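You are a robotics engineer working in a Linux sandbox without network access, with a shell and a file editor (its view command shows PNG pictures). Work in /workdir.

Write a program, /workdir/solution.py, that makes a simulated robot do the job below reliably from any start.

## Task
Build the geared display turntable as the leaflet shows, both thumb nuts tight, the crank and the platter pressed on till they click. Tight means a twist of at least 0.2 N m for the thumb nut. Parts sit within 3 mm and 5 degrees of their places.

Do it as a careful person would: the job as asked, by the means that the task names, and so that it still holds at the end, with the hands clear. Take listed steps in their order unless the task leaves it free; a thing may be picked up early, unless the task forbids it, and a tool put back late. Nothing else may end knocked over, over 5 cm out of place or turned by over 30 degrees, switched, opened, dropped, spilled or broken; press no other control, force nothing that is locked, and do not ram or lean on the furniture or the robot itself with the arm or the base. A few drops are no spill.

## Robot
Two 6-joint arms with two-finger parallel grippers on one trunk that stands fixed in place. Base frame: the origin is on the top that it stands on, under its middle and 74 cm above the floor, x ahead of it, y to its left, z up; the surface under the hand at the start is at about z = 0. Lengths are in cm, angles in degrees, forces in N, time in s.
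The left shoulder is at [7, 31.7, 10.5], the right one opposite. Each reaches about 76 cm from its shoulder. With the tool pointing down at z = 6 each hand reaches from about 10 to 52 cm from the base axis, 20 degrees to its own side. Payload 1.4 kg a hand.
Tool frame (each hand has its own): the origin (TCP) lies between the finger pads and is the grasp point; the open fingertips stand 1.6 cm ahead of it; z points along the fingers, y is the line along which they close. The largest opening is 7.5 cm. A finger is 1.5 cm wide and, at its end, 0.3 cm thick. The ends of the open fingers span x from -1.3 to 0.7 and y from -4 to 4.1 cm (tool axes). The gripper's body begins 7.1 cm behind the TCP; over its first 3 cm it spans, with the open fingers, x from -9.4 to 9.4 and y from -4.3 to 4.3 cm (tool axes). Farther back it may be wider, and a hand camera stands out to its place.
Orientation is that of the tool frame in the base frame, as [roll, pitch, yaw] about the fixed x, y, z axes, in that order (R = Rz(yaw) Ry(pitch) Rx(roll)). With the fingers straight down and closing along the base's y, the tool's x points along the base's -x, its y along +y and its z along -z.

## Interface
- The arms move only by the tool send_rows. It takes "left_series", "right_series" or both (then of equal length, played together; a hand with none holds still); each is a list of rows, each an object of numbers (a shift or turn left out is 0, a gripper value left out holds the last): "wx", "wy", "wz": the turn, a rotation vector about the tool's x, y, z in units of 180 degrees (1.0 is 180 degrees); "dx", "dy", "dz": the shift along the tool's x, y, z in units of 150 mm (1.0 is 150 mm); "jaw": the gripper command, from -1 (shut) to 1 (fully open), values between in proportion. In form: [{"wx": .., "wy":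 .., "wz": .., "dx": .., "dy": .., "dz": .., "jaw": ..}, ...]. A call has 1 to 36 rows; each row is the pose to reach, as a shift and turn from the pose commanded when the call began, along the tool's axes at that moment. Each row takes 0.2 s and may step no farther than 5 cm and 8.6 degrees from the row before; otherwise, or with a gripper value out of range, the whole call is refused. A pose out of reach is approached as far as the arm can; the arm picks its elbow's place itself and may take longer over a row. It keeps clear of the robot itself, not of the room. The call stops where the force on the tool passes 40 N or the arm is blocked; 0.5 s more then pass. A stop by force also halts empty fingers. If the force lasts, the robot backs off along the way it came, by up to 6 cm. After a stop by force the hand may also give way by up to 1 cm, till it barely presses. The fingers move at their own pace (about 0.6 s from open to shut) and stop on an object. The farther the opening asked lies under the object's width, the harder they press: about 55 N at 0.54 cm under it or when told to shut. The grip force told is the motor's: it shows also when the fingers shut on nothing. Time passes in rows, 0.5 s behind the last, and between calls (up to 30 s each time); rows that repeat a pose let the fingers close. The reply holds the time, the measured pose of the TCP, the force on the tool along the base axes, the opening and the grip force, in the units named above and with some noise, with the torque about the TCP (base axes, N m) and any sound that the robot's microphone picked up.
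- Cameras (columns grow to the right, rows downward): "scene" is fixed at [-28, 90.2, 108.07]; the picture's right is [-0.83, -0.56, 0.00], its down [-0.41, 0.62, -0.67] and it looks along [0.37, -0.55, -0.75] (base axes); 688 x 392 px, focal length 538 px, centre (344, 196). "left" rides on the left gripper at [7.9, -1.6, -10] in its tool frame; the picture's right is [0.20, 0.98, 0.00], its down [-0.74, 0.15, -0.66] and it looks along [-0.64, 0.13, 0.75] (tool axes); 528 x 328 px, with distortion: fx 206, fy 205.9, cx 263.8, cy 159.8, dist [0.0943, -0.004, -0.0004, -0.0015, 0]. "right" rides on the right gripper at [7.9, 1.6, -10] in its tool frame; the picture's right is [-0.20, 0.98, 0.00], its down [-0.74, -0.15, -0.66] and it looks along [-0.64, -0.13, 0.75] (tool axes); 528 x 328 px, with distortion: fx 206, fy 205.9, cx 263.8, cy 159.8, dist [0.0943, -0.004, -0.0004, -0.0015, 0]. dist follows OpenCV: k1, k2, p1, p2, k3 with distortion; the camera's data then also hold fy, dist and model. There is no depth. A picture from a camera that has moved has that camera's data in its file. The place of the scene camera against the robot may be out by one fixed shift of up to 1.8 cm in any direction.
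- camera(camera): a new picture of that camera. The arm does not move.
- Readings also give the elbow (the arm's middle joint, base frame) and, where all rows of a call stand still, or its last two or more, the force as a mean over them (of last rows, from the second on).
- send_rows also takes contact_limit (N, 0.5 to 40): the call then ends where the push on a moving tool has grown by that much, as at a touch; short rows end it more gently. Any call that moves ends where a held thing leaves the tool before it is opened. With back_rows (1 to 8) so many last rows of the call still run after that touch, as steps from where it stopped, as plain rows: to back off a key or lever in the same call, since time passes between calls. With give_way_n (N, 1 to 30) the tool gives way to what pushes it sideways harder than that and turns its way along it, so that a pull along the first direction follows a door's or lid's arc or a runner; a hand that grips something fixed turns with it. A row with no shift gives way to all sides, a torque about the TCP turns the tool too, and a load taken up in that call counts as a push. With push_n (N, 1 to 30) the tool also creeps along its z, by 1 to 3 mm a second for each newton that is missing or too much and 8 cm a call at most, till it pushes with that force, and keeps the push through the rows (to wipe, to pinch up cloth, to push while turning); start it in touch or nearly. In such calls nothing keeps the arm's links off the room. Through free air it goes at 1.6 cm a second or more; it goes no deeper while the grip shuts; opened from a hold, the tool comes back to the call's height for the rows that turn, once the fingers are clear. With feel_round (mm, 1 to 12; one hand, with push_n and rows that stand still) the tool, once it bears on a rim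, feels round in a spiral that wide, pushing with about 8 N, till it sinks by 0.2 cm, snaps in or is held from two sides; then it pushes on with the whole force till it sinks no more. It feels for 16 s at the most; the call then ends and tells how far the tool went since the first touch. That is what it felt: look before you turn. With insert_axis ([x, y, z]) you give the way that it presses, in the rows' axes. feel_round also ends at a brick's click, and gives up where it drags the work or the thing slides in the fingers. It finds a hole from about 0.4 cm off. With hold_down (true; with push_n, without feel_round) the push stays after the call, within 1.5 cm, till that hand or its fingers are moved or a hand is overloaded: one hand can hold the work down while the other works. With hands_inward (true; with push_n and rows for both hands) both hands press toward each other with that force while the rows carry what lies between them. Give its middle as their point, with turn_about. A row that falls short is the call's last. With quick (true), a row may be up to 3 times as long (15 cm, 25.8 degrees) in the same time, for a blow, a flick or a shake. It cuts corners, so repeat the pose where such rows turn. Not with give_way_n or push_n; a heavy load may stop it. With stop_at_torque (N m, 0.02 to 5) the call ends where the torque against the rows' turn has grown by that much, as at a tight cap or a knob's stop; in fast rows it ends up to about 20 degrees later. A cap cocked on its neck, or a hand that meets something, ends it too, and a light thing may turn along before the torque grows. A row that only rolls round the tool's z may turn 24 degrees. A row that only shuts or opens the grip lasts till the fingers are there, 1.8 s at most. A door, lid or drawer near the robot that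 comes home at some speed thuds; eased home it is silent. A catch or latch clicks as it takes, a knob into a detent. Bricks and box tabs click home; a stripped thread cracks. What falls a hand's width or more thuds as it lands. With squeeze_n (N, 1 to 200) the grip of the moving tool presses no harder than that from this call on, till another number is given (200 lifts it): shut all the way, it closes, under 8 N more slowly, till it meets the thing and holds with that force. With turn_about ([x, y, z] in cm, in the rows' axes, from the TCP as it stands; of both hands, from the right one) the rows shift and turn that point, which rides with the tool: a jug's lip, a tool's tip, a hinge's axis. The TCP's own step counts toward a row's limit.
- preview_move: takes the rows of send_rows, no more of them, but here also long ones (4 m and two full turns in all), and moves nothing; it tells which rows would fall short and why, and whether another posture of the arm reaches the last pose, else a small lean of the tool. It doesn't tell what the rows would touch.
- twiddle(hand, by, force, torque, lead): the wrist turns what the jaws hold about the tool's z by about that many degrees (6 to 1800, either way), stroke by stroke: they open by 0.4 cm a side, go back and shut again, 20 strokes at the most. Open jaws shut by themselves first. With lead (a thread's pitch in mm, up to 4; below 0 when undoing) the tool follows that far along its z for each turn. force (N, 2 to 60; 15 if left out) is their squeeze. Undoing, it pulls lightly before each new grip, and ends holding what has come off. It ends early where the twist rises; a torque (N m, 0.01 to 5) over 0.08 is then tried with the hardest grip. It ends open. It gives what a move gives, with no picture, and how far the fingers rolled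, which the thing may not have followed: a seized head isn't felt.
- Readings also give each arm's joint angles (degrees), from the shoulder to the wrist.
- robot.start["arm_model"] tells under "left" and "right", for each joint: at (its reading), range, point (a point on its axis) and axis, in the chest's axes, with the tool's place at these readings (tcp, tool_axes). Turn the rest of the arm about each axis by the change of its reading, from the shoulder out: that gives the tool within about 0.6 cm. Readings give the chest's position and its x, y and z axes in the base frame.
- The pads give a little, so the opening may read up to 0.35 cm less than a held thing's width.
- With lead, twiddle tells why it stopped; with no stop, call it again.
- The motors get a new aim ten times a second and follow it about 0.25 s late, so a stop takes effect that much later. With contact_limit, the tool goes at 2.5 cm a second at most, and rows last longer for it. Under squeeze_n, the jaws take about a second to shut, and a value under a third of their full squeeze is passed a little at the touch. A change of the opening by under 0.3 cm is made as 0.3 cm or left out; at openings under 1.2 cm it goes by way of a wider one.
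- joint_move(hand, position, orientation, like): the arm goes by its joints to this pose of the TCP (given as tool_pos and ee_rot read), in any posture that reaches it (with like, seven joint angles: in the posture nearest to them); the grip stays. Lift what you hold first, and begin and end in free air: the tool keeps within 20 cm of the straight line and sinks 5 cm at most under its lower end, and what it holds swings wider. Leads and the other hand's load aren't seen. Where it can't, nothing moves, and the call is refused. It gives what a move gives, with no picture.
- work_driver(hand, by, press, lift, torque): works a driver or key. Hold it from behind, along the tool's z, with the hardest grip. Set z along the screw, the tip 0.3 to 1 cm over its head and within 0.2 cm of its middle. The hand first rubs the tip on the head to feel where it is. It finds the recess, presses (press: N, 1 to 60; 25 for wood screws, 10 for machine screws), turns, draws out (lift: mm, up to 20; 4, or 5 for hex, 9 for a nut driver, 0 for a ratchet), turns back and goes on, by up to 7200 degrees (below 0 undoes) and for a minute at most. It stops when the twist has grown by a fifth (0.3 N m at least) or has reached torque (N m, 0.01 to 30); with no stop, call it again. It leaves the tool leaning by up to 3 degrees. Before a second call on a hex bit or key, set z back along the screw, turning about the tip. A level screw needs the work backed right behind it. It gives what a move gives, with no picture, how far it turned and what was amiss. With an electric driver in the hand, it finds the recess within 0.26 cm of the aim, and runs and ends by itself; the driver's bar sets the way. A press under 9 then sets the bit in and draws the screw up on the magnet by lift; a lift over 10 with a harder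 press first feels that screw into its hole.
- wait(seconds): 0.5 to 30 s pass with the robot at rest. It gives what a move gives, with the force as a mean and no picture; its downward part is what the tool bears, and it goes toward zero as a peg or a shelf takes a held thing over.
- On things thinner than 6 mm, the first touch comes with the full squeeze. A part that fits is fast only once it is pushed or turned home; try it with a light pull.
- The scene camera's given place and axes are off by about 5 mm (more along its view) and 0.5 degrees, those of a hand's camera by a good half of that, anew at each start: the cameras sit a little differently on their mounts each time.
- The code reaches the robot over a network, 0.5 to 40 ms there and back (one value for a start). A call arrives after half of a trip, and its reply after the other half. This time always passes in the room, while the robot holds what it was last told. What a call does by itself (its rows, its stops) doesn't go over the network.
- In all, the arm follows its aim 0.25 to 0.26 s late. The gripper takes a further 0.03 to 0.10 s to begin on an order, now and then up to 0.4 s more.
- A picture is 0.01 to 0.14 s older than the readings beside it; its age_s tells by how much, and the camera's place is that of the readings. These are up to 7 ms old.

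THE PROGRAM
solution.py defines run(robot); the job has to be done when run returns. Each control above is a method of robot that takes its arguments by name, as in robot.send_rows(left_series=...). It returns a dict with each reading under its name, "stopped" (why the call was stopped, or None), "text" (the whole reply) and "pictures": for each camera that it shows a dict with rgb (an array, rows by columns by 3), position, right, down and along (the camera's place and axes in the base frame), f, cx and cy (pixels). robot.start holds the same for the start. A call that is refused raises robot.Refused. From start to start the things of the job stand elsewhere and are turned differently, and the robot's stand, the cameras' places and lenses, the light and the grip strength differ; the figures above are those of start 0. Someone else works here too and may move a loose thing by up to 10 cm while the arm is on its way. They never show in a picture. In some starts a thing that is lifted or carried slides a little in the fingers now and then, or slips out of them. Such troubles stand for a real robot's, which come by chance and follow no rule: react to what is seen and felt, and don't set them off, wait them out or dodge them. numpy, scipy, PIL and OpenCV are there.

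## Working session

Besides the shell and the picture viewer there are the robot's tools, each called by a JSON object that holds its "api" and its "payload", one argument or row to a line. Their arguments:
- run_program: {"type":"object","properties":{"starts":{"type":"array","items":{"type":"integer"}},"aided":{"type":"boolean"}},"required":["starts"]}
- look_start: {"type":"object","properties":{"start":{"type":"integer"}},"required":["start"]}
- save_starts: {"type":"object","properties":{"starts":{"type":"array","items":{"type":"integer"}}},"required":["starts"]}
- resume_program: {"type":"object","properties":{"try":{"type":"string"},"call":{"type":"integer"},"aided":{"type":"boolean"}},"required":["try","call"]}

Start 0 reads:
clock: 0.0
left_tool_pos: [20.34, 62.33, 11.49]
left_ee_rot: [179.9, -0.5, -179.2]
left_force: [-0.8, -0.4, -0.3]
left_ft_torque: [0.03, -0.01, 0.0]
left_grip_width: 7.5
left_grasp_force: 0.0
left_joint angles: [-59.7, 22.9, 0.0, 79.4, 77.9, 90.5, -58.9]
left_elbow: [12.21, 40.59, 34.81]
right_tool_pos: [39.8, -29.46, 12.56]
right_ee_rot: [179.5, -0.3, 179.6]
right_force: [0.2, 0.3, 0.7]
right_ft_torque: [0.02, -0.01, 0.02]
right_grip_width: 7.5
right_grasp_force: 0.1
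right_joint angles: [0.5, 25.2, 0.0, 73.6, 81.5, 89.4, 0.9]
right_elbow: [19.19, -29.91, 34.39]
chest position: [0.0, 0.02, 10.5]
chest axes: [[1.0, 0.0, 0.0], [0.0, 1.0, 0.0], [0.0, 0.0, 1.0]]
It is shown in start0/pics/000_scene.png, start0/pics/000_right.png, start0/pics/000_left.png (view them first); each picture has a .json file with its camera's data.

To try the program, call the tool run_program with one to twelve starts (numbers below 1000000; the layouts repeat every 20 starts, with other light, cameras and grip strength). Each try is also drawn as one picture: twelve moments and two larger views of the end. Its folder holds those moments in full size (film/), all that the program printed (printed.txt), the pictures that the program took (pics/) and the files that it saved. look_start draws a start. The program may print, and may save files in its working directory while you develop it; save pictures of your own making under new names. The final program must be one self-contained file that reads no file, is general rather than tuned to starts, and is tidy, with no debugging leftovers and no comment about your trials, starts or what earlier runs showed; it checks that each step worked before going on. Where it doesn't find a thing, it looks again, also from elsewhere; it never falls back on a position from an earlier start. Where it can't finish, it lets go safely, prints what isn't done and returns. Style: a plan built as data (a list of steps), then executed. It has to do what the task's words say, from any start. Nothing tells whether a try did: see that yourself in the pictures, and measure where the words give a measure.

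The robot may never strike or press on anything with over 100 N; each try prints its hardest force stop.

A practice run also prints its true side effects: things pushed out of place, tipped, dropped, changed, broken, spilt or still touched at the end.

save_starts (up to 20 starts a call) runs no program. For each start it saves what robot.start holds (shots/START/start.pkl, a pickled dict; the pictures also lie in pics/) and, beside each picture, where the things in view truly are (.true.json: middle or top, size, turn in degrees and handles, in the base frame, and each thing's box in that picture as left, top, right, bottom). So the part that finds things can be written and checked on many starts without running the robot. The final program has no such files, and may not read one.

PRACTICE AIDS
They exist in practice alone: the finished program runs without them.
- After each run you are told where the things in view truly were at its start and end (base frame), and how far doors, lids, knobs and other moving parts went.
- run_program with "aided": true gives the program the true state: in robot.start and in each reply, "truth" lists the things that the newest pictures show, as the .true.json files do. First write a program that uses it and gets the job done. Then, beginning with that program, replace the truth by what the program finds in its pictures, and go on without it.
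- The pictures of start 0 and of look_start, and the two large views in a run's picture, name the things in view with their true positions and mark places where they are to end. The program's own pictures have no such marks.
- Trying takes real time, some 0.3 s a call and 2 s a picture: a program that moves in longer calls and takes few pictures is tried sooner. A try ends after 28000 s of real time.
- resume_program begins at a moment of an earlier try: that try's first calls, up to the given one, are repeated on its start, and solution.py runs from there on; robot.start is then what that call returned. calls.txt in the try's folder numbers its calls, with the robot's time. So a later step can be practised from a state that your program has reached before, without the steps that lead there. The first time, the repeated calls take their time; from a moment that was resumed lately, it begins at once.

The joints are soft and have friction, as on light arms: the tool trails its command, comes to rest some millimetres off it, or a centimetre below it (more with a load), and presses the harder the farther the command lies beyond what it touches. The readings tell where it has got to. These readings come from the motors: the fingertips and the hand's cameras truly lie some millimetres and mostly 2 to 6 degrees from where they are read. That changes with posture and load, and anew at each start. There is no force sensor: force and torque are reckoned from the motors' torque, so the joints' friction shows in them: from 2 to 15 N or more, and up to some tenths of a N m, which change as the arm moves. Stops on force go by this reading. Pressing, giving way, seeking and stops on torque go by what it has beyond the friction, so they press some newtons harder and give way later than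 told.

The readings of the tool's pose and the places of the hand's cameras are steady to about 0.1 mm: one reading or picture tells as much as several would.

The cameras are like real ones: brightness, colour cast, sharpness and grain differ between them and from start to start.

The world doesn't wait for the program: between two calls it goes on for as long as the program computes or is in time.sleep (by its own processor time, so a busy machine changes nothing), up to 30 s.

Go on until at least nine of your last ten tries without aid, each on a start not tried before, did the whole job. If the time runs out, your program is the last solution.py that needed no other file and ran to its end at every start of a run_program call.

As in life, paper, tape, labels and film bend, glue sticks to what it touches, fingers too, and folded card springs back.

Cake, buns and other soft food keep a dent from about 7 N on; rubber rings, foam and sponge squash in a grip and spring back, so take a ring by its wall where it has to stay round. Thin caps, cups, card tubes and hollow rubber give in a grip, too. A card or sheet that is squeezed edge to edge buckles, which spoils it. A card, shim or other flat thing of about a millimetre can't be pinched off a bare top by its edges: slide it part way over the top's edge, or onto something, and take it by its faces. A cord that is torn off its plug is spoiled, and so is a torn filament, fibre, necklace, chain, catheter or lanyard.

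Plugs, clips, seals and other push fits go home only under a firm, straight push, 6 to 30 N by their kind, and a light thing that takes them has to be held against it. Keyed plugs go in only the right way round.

```bash
cd /workdir; ls -laR . | head -50; for f in start0/pics/*.json; do echo $f; cat $f; echo; done; nproc; free -g; python3 --version
```

```text
.:
total 16
drwxr-xr-x  4 agent agent 4096 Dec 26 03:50 .
drwxr-xr-x 22 root  root  4096 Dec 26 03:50 ..
drwxr-xr-x  2 agent agent 4096 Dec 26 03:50 pics
drwxr-xr-x  3 agent agent 4096 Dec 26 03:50 start0

./pics:
total 8
drwxr-xr-x 2 agent agent 4096 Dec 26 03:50 .
drwxr-xr-x 4 agent agent 4096 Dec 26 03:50 ..

./start0:
total 12
drwxr-xr-x 3 agent agent 4096 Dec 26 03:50 .
drwxr-xr-x 4 agent agent 4096 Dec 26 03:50 ..
drwxr-xr-x 2 agent agent 4096 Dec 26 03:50 pics

./start0/pics:
total 872
drwxr-xr-x 2 agent agent   4096 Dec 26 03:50 .
drwxr-xr-x 3 agent agent   4096 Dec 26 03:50 ..
-rw-r--r-- 1 agent agent    271 Jan  1  1970 000_left.json
-rw-r--r-- 1 agent agent 275975 Jan  1  1970 000_left.png
-rw-r--r-- 1 agent agent    275 Jan  1  1970 000_right.json
-rw-r--r-- 1 agent agent 186890 Jan  1  1970 000_right.png
-rw-r--r-- 1 agent agent    196 Jan  1  1970 000_scene.json
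-rw-r--r-- 1 agent agent 403444 Jan  1  1970 000_scene.png
start0/pics/000_left.json
{"position": [12.69, 60.59, 21.55], "right": [-0.218, 0.9759, 0.0034], "down": [0.7423, 0.1635, 0.6499], "along": [0.6337, 0.1442, -0.76], "f": 206.0, "cx": 263.8, "cy": 159.8, "fy": 205.9, "dist": [0.0943, -0.004, -0.0004, -0.0015, 0], "model": "radial", "age_s": 0.096}
start0/pics/000_right.json
{"position": [32.04, -27.96, 22.58], "right": [0.2085, 0.978, 0.0074], "down": [0.7414, -0.1631, 0.6509], "along": [0.6378, -0.1303, -0.7591], "f": 206.0, "cx": 263.8, "cy": 159.8, "fy": 205.9, "dist": [0.0943, -0.004, -0.0004, -0.0015, 0], "model": "radial", "age_s": 0.092}
start0/pics/000_scene.json
{"position": [-28.0, 90.2, 108.07], "right": [-0.8313, -0.5559, 0.0], "down": [-0.4143, 0.6196, -0.6667], "along": [0.3706, -0.5542, -0.7454], "f": 538.5, "cx": 344.0, "cy": 196.0, "age_s": 0.088}
2
               total        used        free      shared  buff/cache   available
Mem:               3           0           3           0           0           3
Swap:              0           0           0
Python 3.13.15
```

View /workdir/start0/pics/000_scene.png

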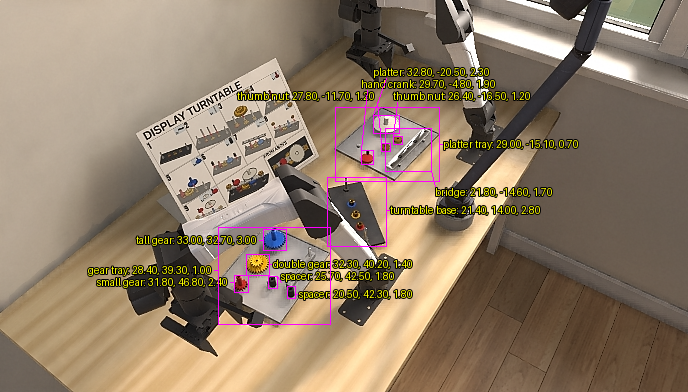

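View /workdir/start0/pics/000_right.png

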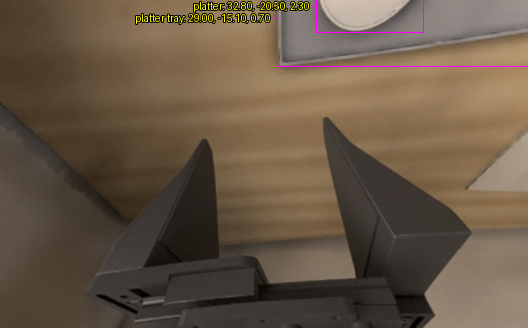

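View /workdir/start0/pics/000_left.png

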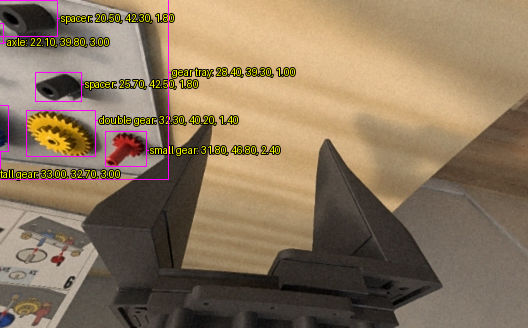

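{"api": "save_starts", "payload": {
  "starts": [0,1,2,3,4,5,6,7,8,9,10,11,12,13,14,15,16,17,18,19]
}}

```text
shots/0: start.pkl, pics/000_scene.true.json, pics/000_right.true.json, pics/000_left.true.json
shots/1: start.pkl, pics/000_scene.true.json, pics/000_right.true.json, pics/000_left.true.json
shots/2: start.pkl, pics/000_scene.true.json, pics/000_right.true.json, pics/000_left.true.json
shots/3: start.pkl, pics/000_scene.true.json, pics/000_right.true.json, pics/000_left.true.json
shots/4: start.pkl, pics/000_scene.true.json, pics/000_right.true.json, pics/000_left.true.json
shots/5: start.pkl, pics/000_scene.true.json, pics/000_right.true.json, pics/000_left.true.json
shots/6: start.pkl, pics/000_scene.true.json, pics/000_right.true.json, pics/000_left.true.json
shots/7: start.pkl, pics/000_scene.true.json, pics/000_right.true.json, pics/000_left.true.json
shots/8: start.pkl, pics/000_scene.true.json, pics/000_right.true.json, pics/000_left.true.json
shots/9: start.pkl, pics/000_scene.true.json, pics/000_right.true.json, pics/000_left.true.json
shots/10: start.pkl, pics/000_scene.true.json, pics/000_right.true.json, pics/000_left.true.json
shots/11: start.pkl, pics/000_scene.true.json, pics/000_right.true.json, pics/000_left.true.json
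shots/12: start.pkl, pics/000_scene.true.json, pics/000_right.true.json, pics/000_left.true.json
shots/13: start.pkl, pics/000_scene.true.json, pics/000_right.true.json, pics/000_left.true.json
shots/14: start.pkl, pics/000_scene.true.json, pics/000_right.true.json, pics/000_left.true.json
shots/15: start.pkl, pics/000_scene.true.json, pics/000_right.true.json, pics/000_left.true.json
shots/16: start.pkl, pics/000_scene.true.json, pics/000_right.true.json, pics/000_left.true.json
shots/17: start.pkl, pics/000_scene.true.json, pics/000_right.true.json, pics/000_left.true.json
shots/18: start.pkl, pics/000_scene.true.json, pics/000_right.true.json, pics/000_left.true.json
shots/19: start.pkl, pics/000_scene.true.json, pics/000_right.true.json, pics/000_left.true.json
```

```bash
cd /workdir; ls -la shots/0 shots/0/pics; cat shots/0/pics/000_scene.true.json; echo; cat shots/0/pics/000_left.true.json; python3 -c "
import pickle
s=pickle.load(open('shots/0/start.pkl','rb'))
for k,v in s.items():
    if k=='pictures':
        for c,p in v.items():
            print(c,{kk:(vv if kk!='rgb' else vv.shape) for kk,vv in p.items()})
    else: print(k,repr(v))
"; pip list 2>/dev/null
```

```text
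shots/0:
total 1824
drwxr-xr-x  3 agent agent    4096 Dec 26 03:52 .
drwxr-xr-x 22 agent agent    4096 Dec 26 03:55 ..
drwxr-xr-x  2 agent agent    4096 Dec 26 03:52 pics
-rw-r--r--  1 agent agent 1853012 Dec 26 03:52 start.pkl

shots/0/pics:
total 892
drwxr-xr-x 2 agent agent   4096 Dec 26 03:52 .
drwxr-xr-x 3 agent agent   4096 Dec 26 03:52 ..
-rw-r--r-- 1 agent agent    271 Jan  1  1970 000_left.json
-rw-r--r-- 1 agent agent 282318 Jan  1  1970 000_left.png
-rw-r--r-- 1 agent agent   2014 Jan  1  1970 000_left.true.json
-rw-r--r-- 1 agent agent    275 Jan  1  1970 000_right.json
-rw-r--r-- 1 agent agent 195483 Jan  1  1970 000_right.png
-rw-r--r-- 1 agent agent   1883 Jan  1  1970 000_right.true.json
-rw-r--r-- 1 agent agent    196 Jan  1  1970 000_scene.json
-rw-r--r-- 1 agent agent 398752 Jan  1  1970 000_scene.png
-rw-r--r-- 1 agent agent   2204 Jan  1  1970 000_scene.true.json
{"time_s": 0.0, "things": [{"name": "turntable base", "centre": [21.4, 14.0, 2.8], "size": [21.6, 9.6, 5.6], "yaw": -41.0, "tilt": 0, "foot_top_z": [0.0, 5.6], "box": [327, 177, 386, 246]}, {"name": "axle", "centre": [22.1, 39.8, 3.0], "size": [0.6, 0.6, 4.3], "yaw": -85.0, "tilt": 0, "foot_top_z": [0.8, 5.1]}, {"name": "small gear", "centre": [31.8, 46.8, 2.4], "size": [3.1, 3.1, 3.8], "yaw": -85.0, "tilt": 0, "foot_top_z": [0.5, 4.3], "box": [234, 275, 248, 292]}, {"name": "double gear", "centre": [32.3, 40.2, 1.4], "size": [5.5, 5.5, 1.8], "yaw": -85.0, "tilt": 0, "foot_top_z": [0.5, 2.3], "box": [246, 254, 269, 275]}, {"name": "tall gear", "centre": [33.0, 32.7, 3.0], "size": [5.5, 5.5, 5.0], "yaw": -85.0, "tilt": 0, "foot_top_z": [0.5, 5.5], "box": [263, 229, 286, 250]}, {"name": "spacer", "centre": [20.5, 42.3, 1.8], "size": [1.6, 1.6, 2.5], "yaw": -108.0, "tilt": 0, "foot_top_z": [0.5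, 3.0], "box": [287, 286, 295, 298]}, {"name": "spacer", "centre": [25.7, 42.5, 1.8], "size": [1.6, 1.6, 2.5], "yaw": -96.0, "tilt": 0, "foot_top_z": [0.5, 3.0], "box": [268, 276, 277, 288]}, {"name": "bridge", "centre": [21.8, -14.6, 1.7], "size": [20.0, 2.6, 0.5], "yaw": -94.0, "tilt": 0, "foot_top_z": [1.4, 1.9], "box": [385, 128, 431, 171]}, {"name": "thumb nut", "centre": [26.4, -16.5, 1.2], "size": [2.6, 2.6, 1.4], "yaw": 171.0, "tilt": 0, "foot_top_z": [0.5, 1.9], "box": [393, 136, 402, 144]}, {"name": "thumb nut", "centre": [27.8, -11.7, 1.2], "size": [2.6, 2.6, 1.4], "yaw": -94.0, "tilt": 0, "foot_top_z": [0.5, 1.9], "box": [381, 143, 390, 151]}, {"name": "hand crank", "centre": [29.7, -4.8, 1.9], "size": [3.6, 3.6, 2.8], "yaw": 113.0, "tilt": 2, "foot_top_z": [0.4, 3.4], "box": [361, 150, 373, 164]}, {"name": "platter", "centre": [32.8, -20.5, 2.3], "size": [8.0, 8.0, 3.6], "yaw": -94.0, "tilt": 0, "foot_top_z": [0.5, 4.1], "box": [373, 115, 399, 133]}, {"name": "platter tray", "centre": [29.0, -15.1, 0.7], "size": [24.0, 21.0, 1.4], "yaw": -94.0, "tilt": 0, "foot_top_z": [0.0, 1.4], "box": [335, 107, 439, 181]}, {"name": "gear tray", "centre": [28.4, 39.3, 1.0], "size": [22.0, 19.0, 1.9], "yaw": -85.0, "tilt": 0, "foot_top_z": [0.0, 1.9], "box": [218, 227, 330, 324]}]}
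{"time_s": 0.0, "things": [{"name": "turntable base", "centre": [21.4, 14.0, 2.8], "size": [21.6, 9.6, 5.6], "yaw": -41.0, "tilt": 0, "foot_top_z": [0.0, 5.6]}, {"name": "axle", "centre": [22.1, 39.8, 3.0], "size": [0.6, 0.6, 4.3], "yaw": -85.0, "tilt": 0, "foot_top_z": [0.8, 5.1], "box": [-40, 23, 3, 43]}, {"name": "small gear", "centre": [31.8, 46.8, 2.4], "size": [3.1, 3.1, 3.8], "yaw": -85.0, "tilt": 0, "foot_top_z": [0.5, 4.3], "box": [105, 131, 146, 166]}, {"name": "double gear", "centre": [32.3, 40.2, 1.4], "size": [5.5, 5.5, 1.8], "yaw": -85.0, "tilt": 0, "foot_top_z": [0.5, 2.3], "box": [26, 110, 95, 156]}, {"name": "tall gear", "centre": [33.0, 32.7, 3.0], "size": [5.5, 5.5, 5.0], "yaw": -85.0, "tilt": 0, "foot_top_z": [0.5, 5.5], "box": [-34, 105, 8, 151]}, {"name": "spacer", "centre": [20.5, 42.3, 1.8], "size": [1.6, 1.6, 2.5], "yaw": -108.0, "tilt": 0, "foot_top_z": [0.5, 3.0], "box": [-6, 0, 57, 36]}, {"name": "spacer", "centre": [25.7, 42.5, 1.8], "size": [1.6, 1.6, 2.5], "yaw": -96.0, "tilt": 0, "foot_top_z": [0.5, 3.0], "box": [35, 72, 81, 101]}, {"name": "bridge", "centre": [21.8, -14.6, 1.7], "size": [20.0, 2.6, 0.5], "yaw": -94.0, "tilt": 0, "foot_top_z": [1.4, 1.9]}, {"name": "thumb nut", "centre": [26.4, -16.5, 1.2], "size": [2.6, 2.6, 1.4], "yaw": 171.0, "tilt": 0, "foot_top_z": [0.5, 1.9]}, {"name": "thumb nut", "centre": [27.8, -11.7, 1.2], "size": [2.6, 2.6, 1.4], "yaw": -94.0, "tilt": 0, "foot_top_z": [0.5, 1.9]}, {"name": "hand crank", "centre": [29.7, -4.8, 1.9], "size": [3.6, 3.6, 2.8], "yaw": 113.0, "tilt": 2, "foot_top_z": [0.4, 3.4]}, {"name": "platter", "centre": [32.8, -20.5, 2.3], "size": [8.0, 8.0, 3.6], "yaw": -94.0, "tilt": 0, "foot_top_z": [0.5, 4.1]}, {"name": "platter tray", "centre": [29.0, -15.1, 0.7], "size": [24.0, 21.0, 1.4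], "yaw": -94.0, "tilt": 0, "foot_top_z": [0.0, 1.4]}, {"name": "gear tray", "centre": [28.4, 39.3, 1.0], "size": [22.0, 19.0, 1.9], "yaw": -85.0, "tilt": 0, "foot_top_z": [0.0, 1.9], "box": [-46, -32, 168, 179]}]}stopped None
text 'clock: 0.0\nleft_tool_pos: [20.34, 62.33, 11.49]\nleft_ee_rot: [179.9, -0.5, -179.2]\nleft_force: [-0.8, -0.4, -0.3]\nleft_ft_torque: [0.03, -0.01, 0.0]\nleft_grip_width: 7.5\nleft_grasp_force: 0.0\nleft_joint angles: [-59.7, 22.9, 0.0, 79.4, 77.9, 90.5, -58.9]\nleft_elbow: [12.21, 40.59, 34.81]\nright_tool_pos: [39.8, -29.46, 12.56]\nright_ee_rot: [179.5, -0.3, 179.6]\nright_force: [0.2, 0.3, 0.7]\nright_ft_torque: [0.02, -0.01, 0.02]\nright_grip_width: 7.5\nright_grasp_force: 0.1\nright_joint angles: [0.5, 25.2, 0.0, 73.6, 81.5, 89.4, 0.9]\nright_elbow: [19.19, -29.91, 34.39]\nchest position: [0.0, 0.02, 10.5]\nchest axes: [[1.0, 0.0, 0.0], [0.0, 1.0, 0.0], [0.0, 0.0, 1.0]]'
clock 0.0
left_tool_pos [20.34, 62.33, 11.49]
left_ee_rot [179.9, -0.5, -179.2]
left_force [-0.8, -0.4, -0.3]
left_ft_torque [0.03, -0.01, 0.0]
left_grip_width 7.5
left_grasp_force 0.0
left_joint angles [-59.7, 22.9, 0.0, 79.4, 77.9, 90.5, -58.9]
left_elbow [12.21, 40.59, 34.81]
right_tool_pos [39.8, -29.46, 12.56]
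right_ee_rot [179.5, -0.3, 179.6]
right_force [0.2, 0.3, 0.7]
right_ft_torque [0.02, -0.01, 0.02]
right_grip_width 7.5
right_grasp_force 0.1
right_joint angles [0.5, 25.2, 0.0, 73.6, 81.5, 89.4, 0.9]
right_elbow [19.19, -29.91, 34.39]
chest position [0.0, 0.02, 10.5]
chest axes [[1.0, 0.0, 0.0], [0.0, 1.0, 0.0], [0.0, 0.0, 1.0]]
scene {'position': array([-28.  ,  90.2 , 108.07]), 'right': array([-0.8313, -0.5559,  0.    ]), 'down': array([-0.4143,  0.6196, -0.6667]), 'along': array([ 0.3706, -0.5542, -0.7454]), 'f': 538.5, 'cx': 344.0, 'cy': 196.0, 'age_s': 0.088, 'rgb': (392, 688, 3)}
right {'position': array([ 32.04, -27.96,  22.58]), 'right': array([0.2085, 0.978 , 0.0074]), 'down': array([ 0.7414, -0.1631,  0.6509]), 'along': array([ 0.6378, -0.1303, -0.7591]), 'f': 206.0, 'cx': 263.8, 'cy': 159.8, 'fy': 205.9, 'dist': array([ 0.0943, -0.004 , -0.0004, -0.0015,  0.    ]), 'model': 'radial', 'age_s': 0.092, 'rgb': (328, 528, 3)}
left {'position': array([12.69, 60.59, 21.55]), 'right': array([-0.218 ,  0.9759,  0.0034]), 'down': array([0.7423, 0.1635, 0.6499]), 'along': array([ 0.6337,  0.1442, -0.76  ]), 'f': 206.0, 'cx': 263.8, 'cy': 159.8, 'fy': 205.9, 'dist': array([ 0.0943, -0.004 , -0.0004, -0.0015,  0.    ]), 'model': 'radial', 'age_s': 0.096, 'rgb': (328, 528, 3)}
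arm_model {'left': {'at': [-59.72, 22.88, 0.0, 79.39, 77.88, 90.53, -58.91], 'range': [[-148.0, 173.0], [-88.0, 118.0], [0.0, 0.0], [2.0, 175.0], [-88.0, 88.0], [2.0, 178.0], [-118.0, 118.0]], 'point': [[6.0, 30.0, -4.09], [7.01, 31.73, 0.0], [7.01, 31.73, 0.0], [12.19, 40.59, 24.33], [24.9, 62.36, 24.99], [26.88, 65.76, 17.58], [24.86, 62.36, 14.06]], 'axis': [[0.0, 0.0, -1.0], [-0.8636, 0.5042, 0.0], [0.0, 0.0, 0.0], [-0.8636, 0.5042, 0.0], [-0.8636, 0.5042, 0.0], [0.5042, 0.8636, -0.0026], [0.0093, -0.0025, 1.0]], 'slides': [False, False, False, False, False, False, False], 'tcp': [20.33, 62.33, 1.0], 'tool_axes': [[-0.9999, -0.0141, 0.0092], [-0.0141, 0.9999, 0.0026], [-0.0093, 0.0025, -1.0]]}, 'right': {'at': [0.47, 25.19, 0.0, 73.65, 81.48, 89.45, 0.87], 'range': [[-148.0, 173.0], [-88.0, 118.0], [0.0, 0.0], [2.0, 175.0], [-88.0, 88.0], [2.0, 178.0], [-118.0, 118.0]], 'point': [[6.0, -30.0, -4.09], [8.0, -29.98, 0.0], [8.0, -29.98, 0.0], [19.24, -29.89, 23.89], [44.37, -29.68, 26.06], [48.28, -29.65, 18.64], [44.31, -29.65, 15.13]], 'axis': [[0.0, 0.0, 1.0], [-0.0082, 1.0, 0.0], [0.0, 0.0, 0.0], [-0.0082, 1.0, 0.0], [-0.0082, 1.0, 0.0], [-1.0, -0.0082, 0.0055], [-0.0056, 0.0096, -0.9999]], 'slides': [False, False, False, False, False, False, False], 'tcp': [39.83, -29.49, 2.05], 'tool_axes': [[-1.0, 0.0069, 0.0057], [0.007, 0.9999, 0.0096], [-0.0056, 0.0096, -0.9999]]}}
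```

```bash
cd /workdir; pip list 2>/dev/null; python3 -m pip list 2>/dev/null; python3 -c "
import numpy, scipy, cv2, PIL
print(numpy.__version__, scipy.__version__, cv2.__version__, PIL.__version__)
import json
for s in range(20):
    t=json.load(open(f'shots/{s}/pics/000_scene.true.json'))['things']
    print('---',s)
    for x in t: print('  ',x['name'],x['centre'],x['size'],x['yaw'],x['tilt'],x['foot_top_z'], 'box' in x, [k for k in x if k not in ('name','centre','size','yaw','tilt','foot_top_z','box')])
" | head -150; which gcc g++ cc clang
```

```text
2.3.5 1.16.1 4.12.0 12.3.0
--- 0
   turntable base [21.4, 14.0, 2.8] [21.6, 9.6, 5.6] -41.0 0 [0.0, 5.6] True []
   axle [22.1, 39.8, 3.0] [0.6, 0.6, 4.3] -85.0 0 [0.8, 5.1] False []
   small gear [31.8, 46.8, 2.4] [3.1, 3.1, 3.8] -85.0 0 [0.5, 4.3] True []
   double gear [32.3, 40.2, 1.4] [5.5, 5.5, 1.8] -85.0 0 [0.5, 2.3] True []
   tall gear [33.0, 32.7, 3.0] [5.5, 5.5, 5.0] -85.0 0 [0.5, 5.5] True []
   spacer [20.5, 42.3, 1.8] [1.6, 1.6, 2.5] -108.0 0 [0.5, 3.0] True []
   spacer [25.7, 42.5, 1.8] [1.6, 1.6, 2.5] -96.0 0 [0.5, 3.0] True []
   bridge [21.8, -14.6, 1.7] [20.0, 2.6, 0.5] -94.0 0 [1.4, 1.9] True []
   thumb nut [26.4, -16.5, 1.2] [2.6, 2.6, 1.4] 171.0 0 [0.5, 1.9] True []
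   thumb nut [27.8, -11.7, 1.2] [2.6, 2.6, 1.4] -94.0 0 [0.5, 1.9] True []
   hand crank [29.7, -4.8, 1.9] [3.6, 3.6, 2.8] 113.0 2 [0.4, 3.4] True []
   platter [32.8, -20.5, 2.3] [8.0, 8.0, 3.6] -94.0 0 [0.5, 4.1] True []
   platter tray [29.0, -15.1, 0.7] [24.0, 21.0, 1.4] -94.0 0 [0.0, 1.4] True []
   gear tray [28.4, 39.3, 1.0] [22.0, 19.0, 1.9] -85.0 0 [0.0, 1.9] True []
--- 1
   turntable base [25.2, -2.4, 2.8] [21.6, 9.6, 5.6] 18.0 0 [0.0, 5.6] True []
   axle [23.2, 24.8, 3.0] [0.6, 0.6, 4.3] -93.0 0 [0.8, 5.1] True []
   small gear [33.7, 30.5, 2.4] [3.1, 3.1, 3.8] -93.0 0 [0.5, 4.3] True []
   double gear [33.4, 23.8, 1.4] [5.5, 5.5, 1.8] -93.0 0 [0.5, 2.3] True []
   tall gear [31.6, 13.8, 3.0] [5.5, 5.5, 5.0] -34.0 1 [0.5, 5.5] True []
   spacer [28.1, 27.4, 1.8] [1.6, 1.6, 2.5] -93.0 0 [0.5, 3.0] True []
   spacer [24.1, 27.6, 1.8] [1.6, 1.6, 2.5] -56.0 0 [0.5, 3.0] True []
   bridge [21.6, -28.8, 1.7] [20.0, 2.6, 0.5] -88.0 0 [1.4, 1.9] True []
   thumb nut [35.5, -26.1, 1.2] [2.6, 2.6, 1.4] 97.0 0 [0.5, 1.9] True []
   thumb nut [27.2, -25.3, 1.2] [2.6, 2.6, 1.4] -88.0 0 [0.5, 1.9] True []
   hand crank [33.9, -21.3, 1.9] [3.6, 3.6, 2.8] -88.0 0 [0.5, 3.3] True []
   platter [30.8, -36.2, 2.3] [8.0, 8.0, 3.6] -33.0 0 [0.5, 4.1] True []
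   platter tray [28.7, -28.5, 0.7] [24.0, 21.0, 1.4] -88.0 0 [0.0, 1.4] True []
   gear tray [29.4, 23.5, 1.0] [22.0, 19.0, 1.9] -93.0 0 [0.0, 1.9] True []
   turntable leaflet [52.8, -3.6, 13.3] [42.0, 19.3, 26.5] -93.0 0 [0.0, 26.5] True []
--- 2
   turntable base [23.9, 7.4, 2.8] [21.6, 9.6, 5.6] 161.0 0 [0.0, 5.6] True []
   small gear [32.5, 36.7, 2.4] [3.1, 3.1, 3.8] -90.0 0 [0.5, 4.3] True []
   double gear [32.5, 30.0, 1.4] [5.5, 5.5, 1.8] -90.0 0 [0.5, 2.3] True []
   tall gear [32.5, 22.5, 3.0] [5.5, 5.5, 5.0] -90.0 0 [0.5, 5.5] True []
   spacer [24.9, 30.3, 1.8] [1.6, 1.6, 2.5] -112.0 0 [0.5, 3.0] True []
   spacer [26.9, 20.2, 1.8] [1.6, 1.6, 2.5] -73.0 0 [0.5, 3.0] True []
   bridge [22.3, -22.5, 1.7] [20.0, 2.6, 0.5] -90.0 0 [1.4, 1.9] True []
   thumb nut [28.1, -14.0, 1.2] [2.6, 2.6, 1.4] -90.0 0 [0.5, 1.9] True []
   thumb nut [27.1, -23.1, 1.2] [2.6, 2.6, 1.4] 85.0 0 [0.5, 1.9] True []
   hand crank [35.0, -15.5, 1.9] [3.6, 3.6, 2.8] -90.0 0 [0.5, 3.3] True []
   platter [36.0, -24.5, 2.3] [8.0, 8.0, 3.6] 111.0 0 [0.5, 4.1] True []
   gear tray [28.5, 29.5, 1.0] [22.0, 19.0, 1.9] -90.0 0 [0.0, 1.9] True []
   platter tray [29.5, -22.5, 0.7] [24.0, 21.0, 1.4] -90.0 0 [0.0, 1.4] True []
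   turntable leaflet [55.3, -1.1, 13.3] [42.0, 19.3, 26.5] -88.0 0 [0.0, 26.5] True []
--- 3
   turntable base [21.7, 5.9, 2.8] [21.6, 9.6, 5.6] -90.0 0 [0.0, 5.6] True []
   axle [22.3, 30.5, 3.0] [0.6, 0.6, 4.3] -90.0 0 [0.8, 5.1] True []
   axle [22.3, 26.5, 3.0] [0.6, 0.6, 4.3] -90.0 0 [0.8, 5.1] True []
   axle [22.3, 22.5, 3.0] [0.6, 0.6, 4.3] -90.0 0 [0.8, 5.1] True []
   small gear [30.6, 36.4, 2.4] [3.1, 3.1, 3.8] -76.0 0 [0.5, 4.3] True []
   double gear [32.5, 30.0, 1.4] [5.5, 5.5, 1.8] -90.0 0 [0.5, 2.3] True []
   tall gear [31.8, 20.6, 3.1] [5.5, 5.5, 5.0] -112.0 6 [0.3, 5.8] True []
   spacer [26.5, 36.9, 1.8] [1.6, 1.6, 2.5] 71.0 0 [0.5, 3.0] True []
   spacer [26.9, 31.7, 1.8] [1.6, 1.6, 2.5] -158.0 0 [0.5, 3.0] True []
   bridge [22.3, -22.5, 1.7] [20.0, 2.6, 0.5] -90.0 0 [1.4, 1.9] True []
   thumb nut [28.1, -14.0, 1.2] [2.6, 2.6, 1.4] -90.0 0 [0.5, 1.9] True []
   thumb nut [26.3, -18.1, 1.2] [2.6, 2.6, 1.4] -90.0 0 [0.5, 1.9] True []
   hand crank [35.0, -15.5, 1.9] [3.6, 3.6, 2.8] -90.0 0 [0.5, 3.3] True []
   platter [35.4, -31.5, 2.3] [8.0, 8.0, 3.6] 52.0 0 [0.5, 4.1] True []
   gear tray [28.5, 29.5, 1.0] [22.0, 19.0, 1.9] -90.0 0 [0.0, 1.9] True []
   platter tray [29.5, -22.5, 0.7] [24.0, 21.0, 1.4] -90.0 0 [0.0, 1.4] True []
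--- 4
   turntable base [27.7, -11.4, 2.8] [21.6, 9.6, 5.6] -174.0 0 [0.0, 5.6] True []
   small gear [32.1, 26.1, 2.4] [3.1, 3.1, 3.8] -94.0 0 [0.5, 4.3] True []
   double gear [31.6, 19.4, 1.4] [5.5, 5.5, 1.8] -94.0 0 [0.5, 2.3] True []
   tall gear [31.1, 11.9, 3.0] [5.5, 5.5, 5.0] -94.0 0 [0.5, 5.5] True []
   spacer [23.9, 24.8, 1.8] [1.6, 1.6, 2.5] 43.0 0 [0.5, 3.0] True []
   spacer [27.4, 26.0, 1.8] [1.6, 1.6, 2.5] -169.0 0 [0.5, 3.0] True []
   bridge [20.6, -31.4, 1.7] [20.0, 2.6, 0.5] -89.0 0 [1.4, 1.9] True []
   thumb nut [28.1, -23.0, 1.2] [2.6, 2.6, 1.4] 121.0 0 [0.5, 1.9] True []
   thumb nut [30.0, -30.3, 1.2] [2.6, 2.6, 1.4] -107.0 0 [0.5, 1.9] True []
   hand crank [33.3, -24.2, 1.9] [3.6, 3.6, 2.8] -89.0 0 [0.5, 3.3] True []
   platter [34.5, -39.5, 2.3] [8.0, 8.0, 3.6] -25.0 0 [0.5, 4.1] True []
   platter tray [27.8, -31.3, 0.7] [24.0, 21.0, 1.4] -89.0 0 [0.0, 1.4] True []
   gear tray [27.6, 19.2, 1.0] [22.0, 19.0, 1.9] -94.0 0 [0.0, 1.9] True []
   turntable leaflet [57.4, -8.8, 13.3] [42.0, 19.3, 26.5] -79.0 0 [0.0, 26.5] True []
--- 5
   turntable base [22.0, -3.7, 2.8] [21.6, 9.6, 5.6] 175.0 0 [0.0, 5.6] True []
   small gear [32.5, 26.7, 2.4] [3.1, 3.1, 3.8] -90.0 0 [0.5, 4.3] True []
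   double gear [32.5, 20.0, 1.4] [5.5, 5.5, 1.8] -90.0 0 [0.5, 2.3] True []
   tall gear [32.5, 12.5, 3.0] [5.5, 5.5, 5.0] -90.0 0 [0.5, 5.5] True []
   spacer [23.1, 24.1, 1.8] [1.6, 1.6, 2.5] 28.0 0 [0.5, 3.0] True []
   spacer [25.9, 14.2, 1.8] [1.6, 1.6, 2.5] -62.0 0 [0.5, 3.0] True []
   bridge [22.6, -33.0, 1.7] [20.0, 2.6, 0.5] -83.0 0 [1.4, 1.9] True []
   thumb nut [28.5, -30.0, 1.2] [2.6, 2.6, 1.4] 70.0 0 [0.5, 1.9] True []
   thumb nut [33.2, -20.7, 1.2] [2.6, 2.6, 1.4] -49.0 0 [0.5, 1.9] True []
   hand crank [35.7, -26.8, 1.9] [3.6, 3.6, 2.8] -118.0 0 [0.5, 3.3] True []
   platter [34.6, -36.8, 2.3] [8.0, 8.0, 3.6] -83.0 0 [0.5, 4.1] True []
   platter tray [29.8, -32.2, 0.7] [24.0, 21.0, 1.4] -83.0 0 [0.0, 1.4] True []
   gear tray [28.5, 19.5, 1.0] [22.0, 19.0, 1.9] -90.0 0 [0.0, 1.9] True []
   turntable leaflet [54.8, 2.2, 13.3] [42.0, 19.3, 26.5] -91.0 0 [0.0, 26.5] True []
--- 6
   turntable base [23.7, 13.2, 2.8] [21.6, 9.6, 5.6] -9.0 0 [0.0, 5.6] True []
   axle [23.0, 40.5, 3.0] [0.6, 0.6, 4.3] -85.0 0 [0.8, 5.1] True []
   axle [23.4, 36.5, 3.0] [0.6, 0.6, 4.3] -85.0 0 [0.8, 5.1] True []
   axle [23.7, 32.5, 3.0] [0.6, 0.6, 4.3] -85.0 0 [0.8, 5.1] True []
   small gear [22.0, 46.0, 2.4] [3.1, 3.1, 3.8] 155.0 0 [0.5, 4.3] True []
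   double gear [33.2, 40.9, 1.4] [5.5, 5.5, 1.8] -85.0 0 [0.5, 2.3] True []
   tall gear [33.9, 33.5, 3.0] [5.5, 5.5, 5.0] -85.0 0 [0.5, 5.5] True []
   spacer [27.2, 42.7, 1.8] [1.6, 1.6, 2.5] 34.0 0 [0.5, 3.0] True []
   spacer [28.1, 37.0, 1.8] [1.6, 1.6, 2.5] -85.0 0 [0.5, 3.0] True []
   bridge [22.2, -15.0, 1.7] [20.0, 2.6, 0.5] -96.0 0 [1.4, 1.9] True []
   thumb nut [28.8, -7.2, 1.2] [2.6, 2.6, 1.4] -96.0 0 [0.5, 1.9] True []
   thumb nut [28.3, -12.4, 1.2] [2.6, 2.6, 1.4] -96.0 0 [0.5, 1.9] True []
   hand crank [35.7, -12.9, 1.9] [3.6, 3.6, 2.8] 20.0 0 [0.5, 3.3] True []
   platter [33.0, -21.4, 2.3] [8.0, 8.0, 3.6] -96.0 0 [0.5, 4.1] True []
   gear tray [29.2, 40.1, 1.0] [22.0, 19.0, 1.9] -85.0 0 [0.0, 1.9] True []
   platter tray [29.3, -15.8, 0.7] [24.0, 21.0, 1.4] -96.0 0 [0.0, 1.4] True []
--- 7
   turntable base [25.0, 1.6, 2.8] [21.6, 9.6, 5.6] 40.0 0 [0.0, 5.6] True []
   axle [21.3, 30.8, 3.0] [0.6, 0.6, 4.3] -92.0 0 [0.8, 5.1] True []
   axle [21.1, 26.8, 3.0] [0.6, 0.6, 4.3] -92.0 0 [0.8, 5.1] True []
   axle [21.0, 22.8, 3.0] [0.6, 0.6, 4.3] -92.0 0 [0.8, 5.1] True []
   small gear [31.6, 36.6, 2.4] [3.1, 3.1, 3.8] -92.0 0 [0.5, 4.3] True []
   double gear [31.4, 29.9, 1.4] [5.5, 5.5, 1.8] -92.0 0 [0.5, 2.3] True []
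   tall gear [31.2, 22.4, 3.0] [5.5, 5.5, 5.0] -92.0 0 [0.5, 5.5] True []
   spacer [25.2, 36.9, 1.8] [1.6, 1.6, 2.5] -56.0 0 [0.5, 3.0] True []
   spacer [25.9, 26.6, 1.8] [1.6, 1.6, 2.5] -92.0 0 [0.5, 3.0] True []
   bridge [22.3, -22.5, 1.7] [20.0, 2.6, 0.5] -90.0 0 [1.4, 1.9] True []
   thumb nut [28.1, -14.0, 1.2] [2.6, 2.6, 1.4] -90.0 0 [0.5, 1.9] True []
   thumb nut [29.5, -19.5, 1.2] [2.6, 2.6, 1.4] 37.0 0 [0.5, 1.9] True []
   hand crank [35.0, -15.5, 1.9] [3.6, 3.6, 2.8] -90.0 0 [0.5, 3.3] True []
   platter [31.7, -29.7, 2.3] [8.0, 8.0, 3.6] -68.0 0 [0.5, 4.1] True []
   gear tray [27.4, 29.6, 1.0] [22.0, 19.0, 1.9] -92.0 0 [0.0, 1.9] True []
   platter tray [29.5, -22.5, 0.7] [24.0, 21.0, 1.4] -90.0 0 [0.0, 1.4] True []
--- 8
   turntable base [27.5, 4.0, 2.8] [21.6, 9.6, 5.6] 172.0 0 [0.0, 5.6] True []
   small gear [34.0, 37.4, 2.4] [3.1, 3.1, 3.8] -90.0 0 [0.5, 4.3] True []
   double gear [33.9, 30.7, 1.4] [5.5, 5.5, 1.8] -90.0 0 [0.5, 2.3] True []
   tall gear [33.9, 23.2, 3.0] [5.5, 5.5, 5.0] -90.0 0 [0.5, 5.5] True []
   spacer [28.9, 35.8, 1.8] [1.6, 1.6, 2.5] 82.0 0 [0.5, 3.0] True []
   spacer [26.4, 29.0, 1.8] [1.6, 1.6, 2.5] 30.0 0 [0.5, 3.0] True []
   bridge [19.6, -24.5, 1.7] [20.0, 2.6, 0.5] -95.0 0 [1.4, 1.9] True []
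   thumb nut [28.7, -15.9, 1.2] [2.6, 2.6, 1.4] 170.0 0 [0.5, 1.9] True []
   thumb nut [28.3, -23.4, 1.2] [2.6, 2.6, 1.4] -35.0 0 [0.5, 1.9] True []
   hand crank [34.2, -15.5, 1.9] [3.6, 3.6, 2.8] -139.0 2 [0.4, 3.4] True []
   platter [30.4, -30.7, 2.3] [8.0, 8.0, 3.6] -95.0 0 [0.5, 4.1] True []
   gear tray [29.9, 30.2, 1.0] [22.0, 19.0, 1.9] -90.0 0 [0.0, 1.9] True []
   platter tray [26.7, -25.1, 0.7] [24.0, 21.0, 1.4] -95.0 0 [0.0, 1.4] True []
   turntable leaflet [56.8, -1.4, 13.3] [42.0, 19.3, 26.5] -83.0 0 [0.0, 26.5] True []
--- 9
   turntable base [15.5, 4.4, 2.8] [21.6, 9.6, 5.6] 74.0 0 [0.0, 5.6] True []
   axle [17.3, 30.5, 3.0] [0.6, 0.6, 4.3] -90.0 0 [0.8, 5.1] True []
   axle [17.3, 26.5, 3.0] [0.6, 0.6, 4.3] -90.0 0 [0.8, 5.1] True []
   axle [17.3, 22.5, 3.0] [0.6, 0.6, 4.3] -90.0 0 [0.8, 5.1] True []
   small gear [27.5, 36.7, 2.4] [3.1, 3.1, 3.8] -90.0 0 [0.5, 4.3] True []
   double gear [27.5, 30.0, 1.4] [5.5, 5.5, 1.8] -90.0 0 [0.5, 2.3] True []Exception ignored on flushing sys.stdout:
BrokenPipeError: [Errno 32] Broken pipe
which: no gcc in (/usr/local/sbin:/usr/local/bin:/usr/sbin:/usr/bin:/sbin:/bin)
which: no g++ in (/usr/local/sbin:/usr/local/bin:/usr/sbin:/usr/bin:/sbin:/bin)
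which: no cc in (/usr/local/sbin:/usr/local/bin:/usr/sbin:/usr/bin:/sbin:/bin)
which: no clang in (/usr/local/sbin:/usr/local/bin:/usr/sbin:/usr/bin:/sbin:/bin)
```

```bash
cd /workdir; mkdir -p v; python3 -c "
from PIL import Image
ims=[Image.open(f'shots/{s}/pics/000_scene.png') for s in range(20)]
print([i.size for i in ims])
for k in range(2):
    W=Image.new('RGB',(688*3,392*3))
    for i in range(9):
        W.paste(ims[k*9+i],(688*(i%3),392*(i//3)))
    W.save(f'v/scenes{k}.png')
im=ims[0].crop((120,40,460,340)).resize((1360,1200),Image.LANCZOS); im.save('v/s0.png')
"
```

```text
[(688, 392), (688, 392), (688, 392), (688, 392), (688, 392), (688, 392), (688, 392), (688, 392), (688, 392), (688, 392), (688, 392), (688, 392), (688, 392), (688, 392), (688, 392), (688, 392), (688, 392), (688, 392), (688, 392), (688, 392)]
```

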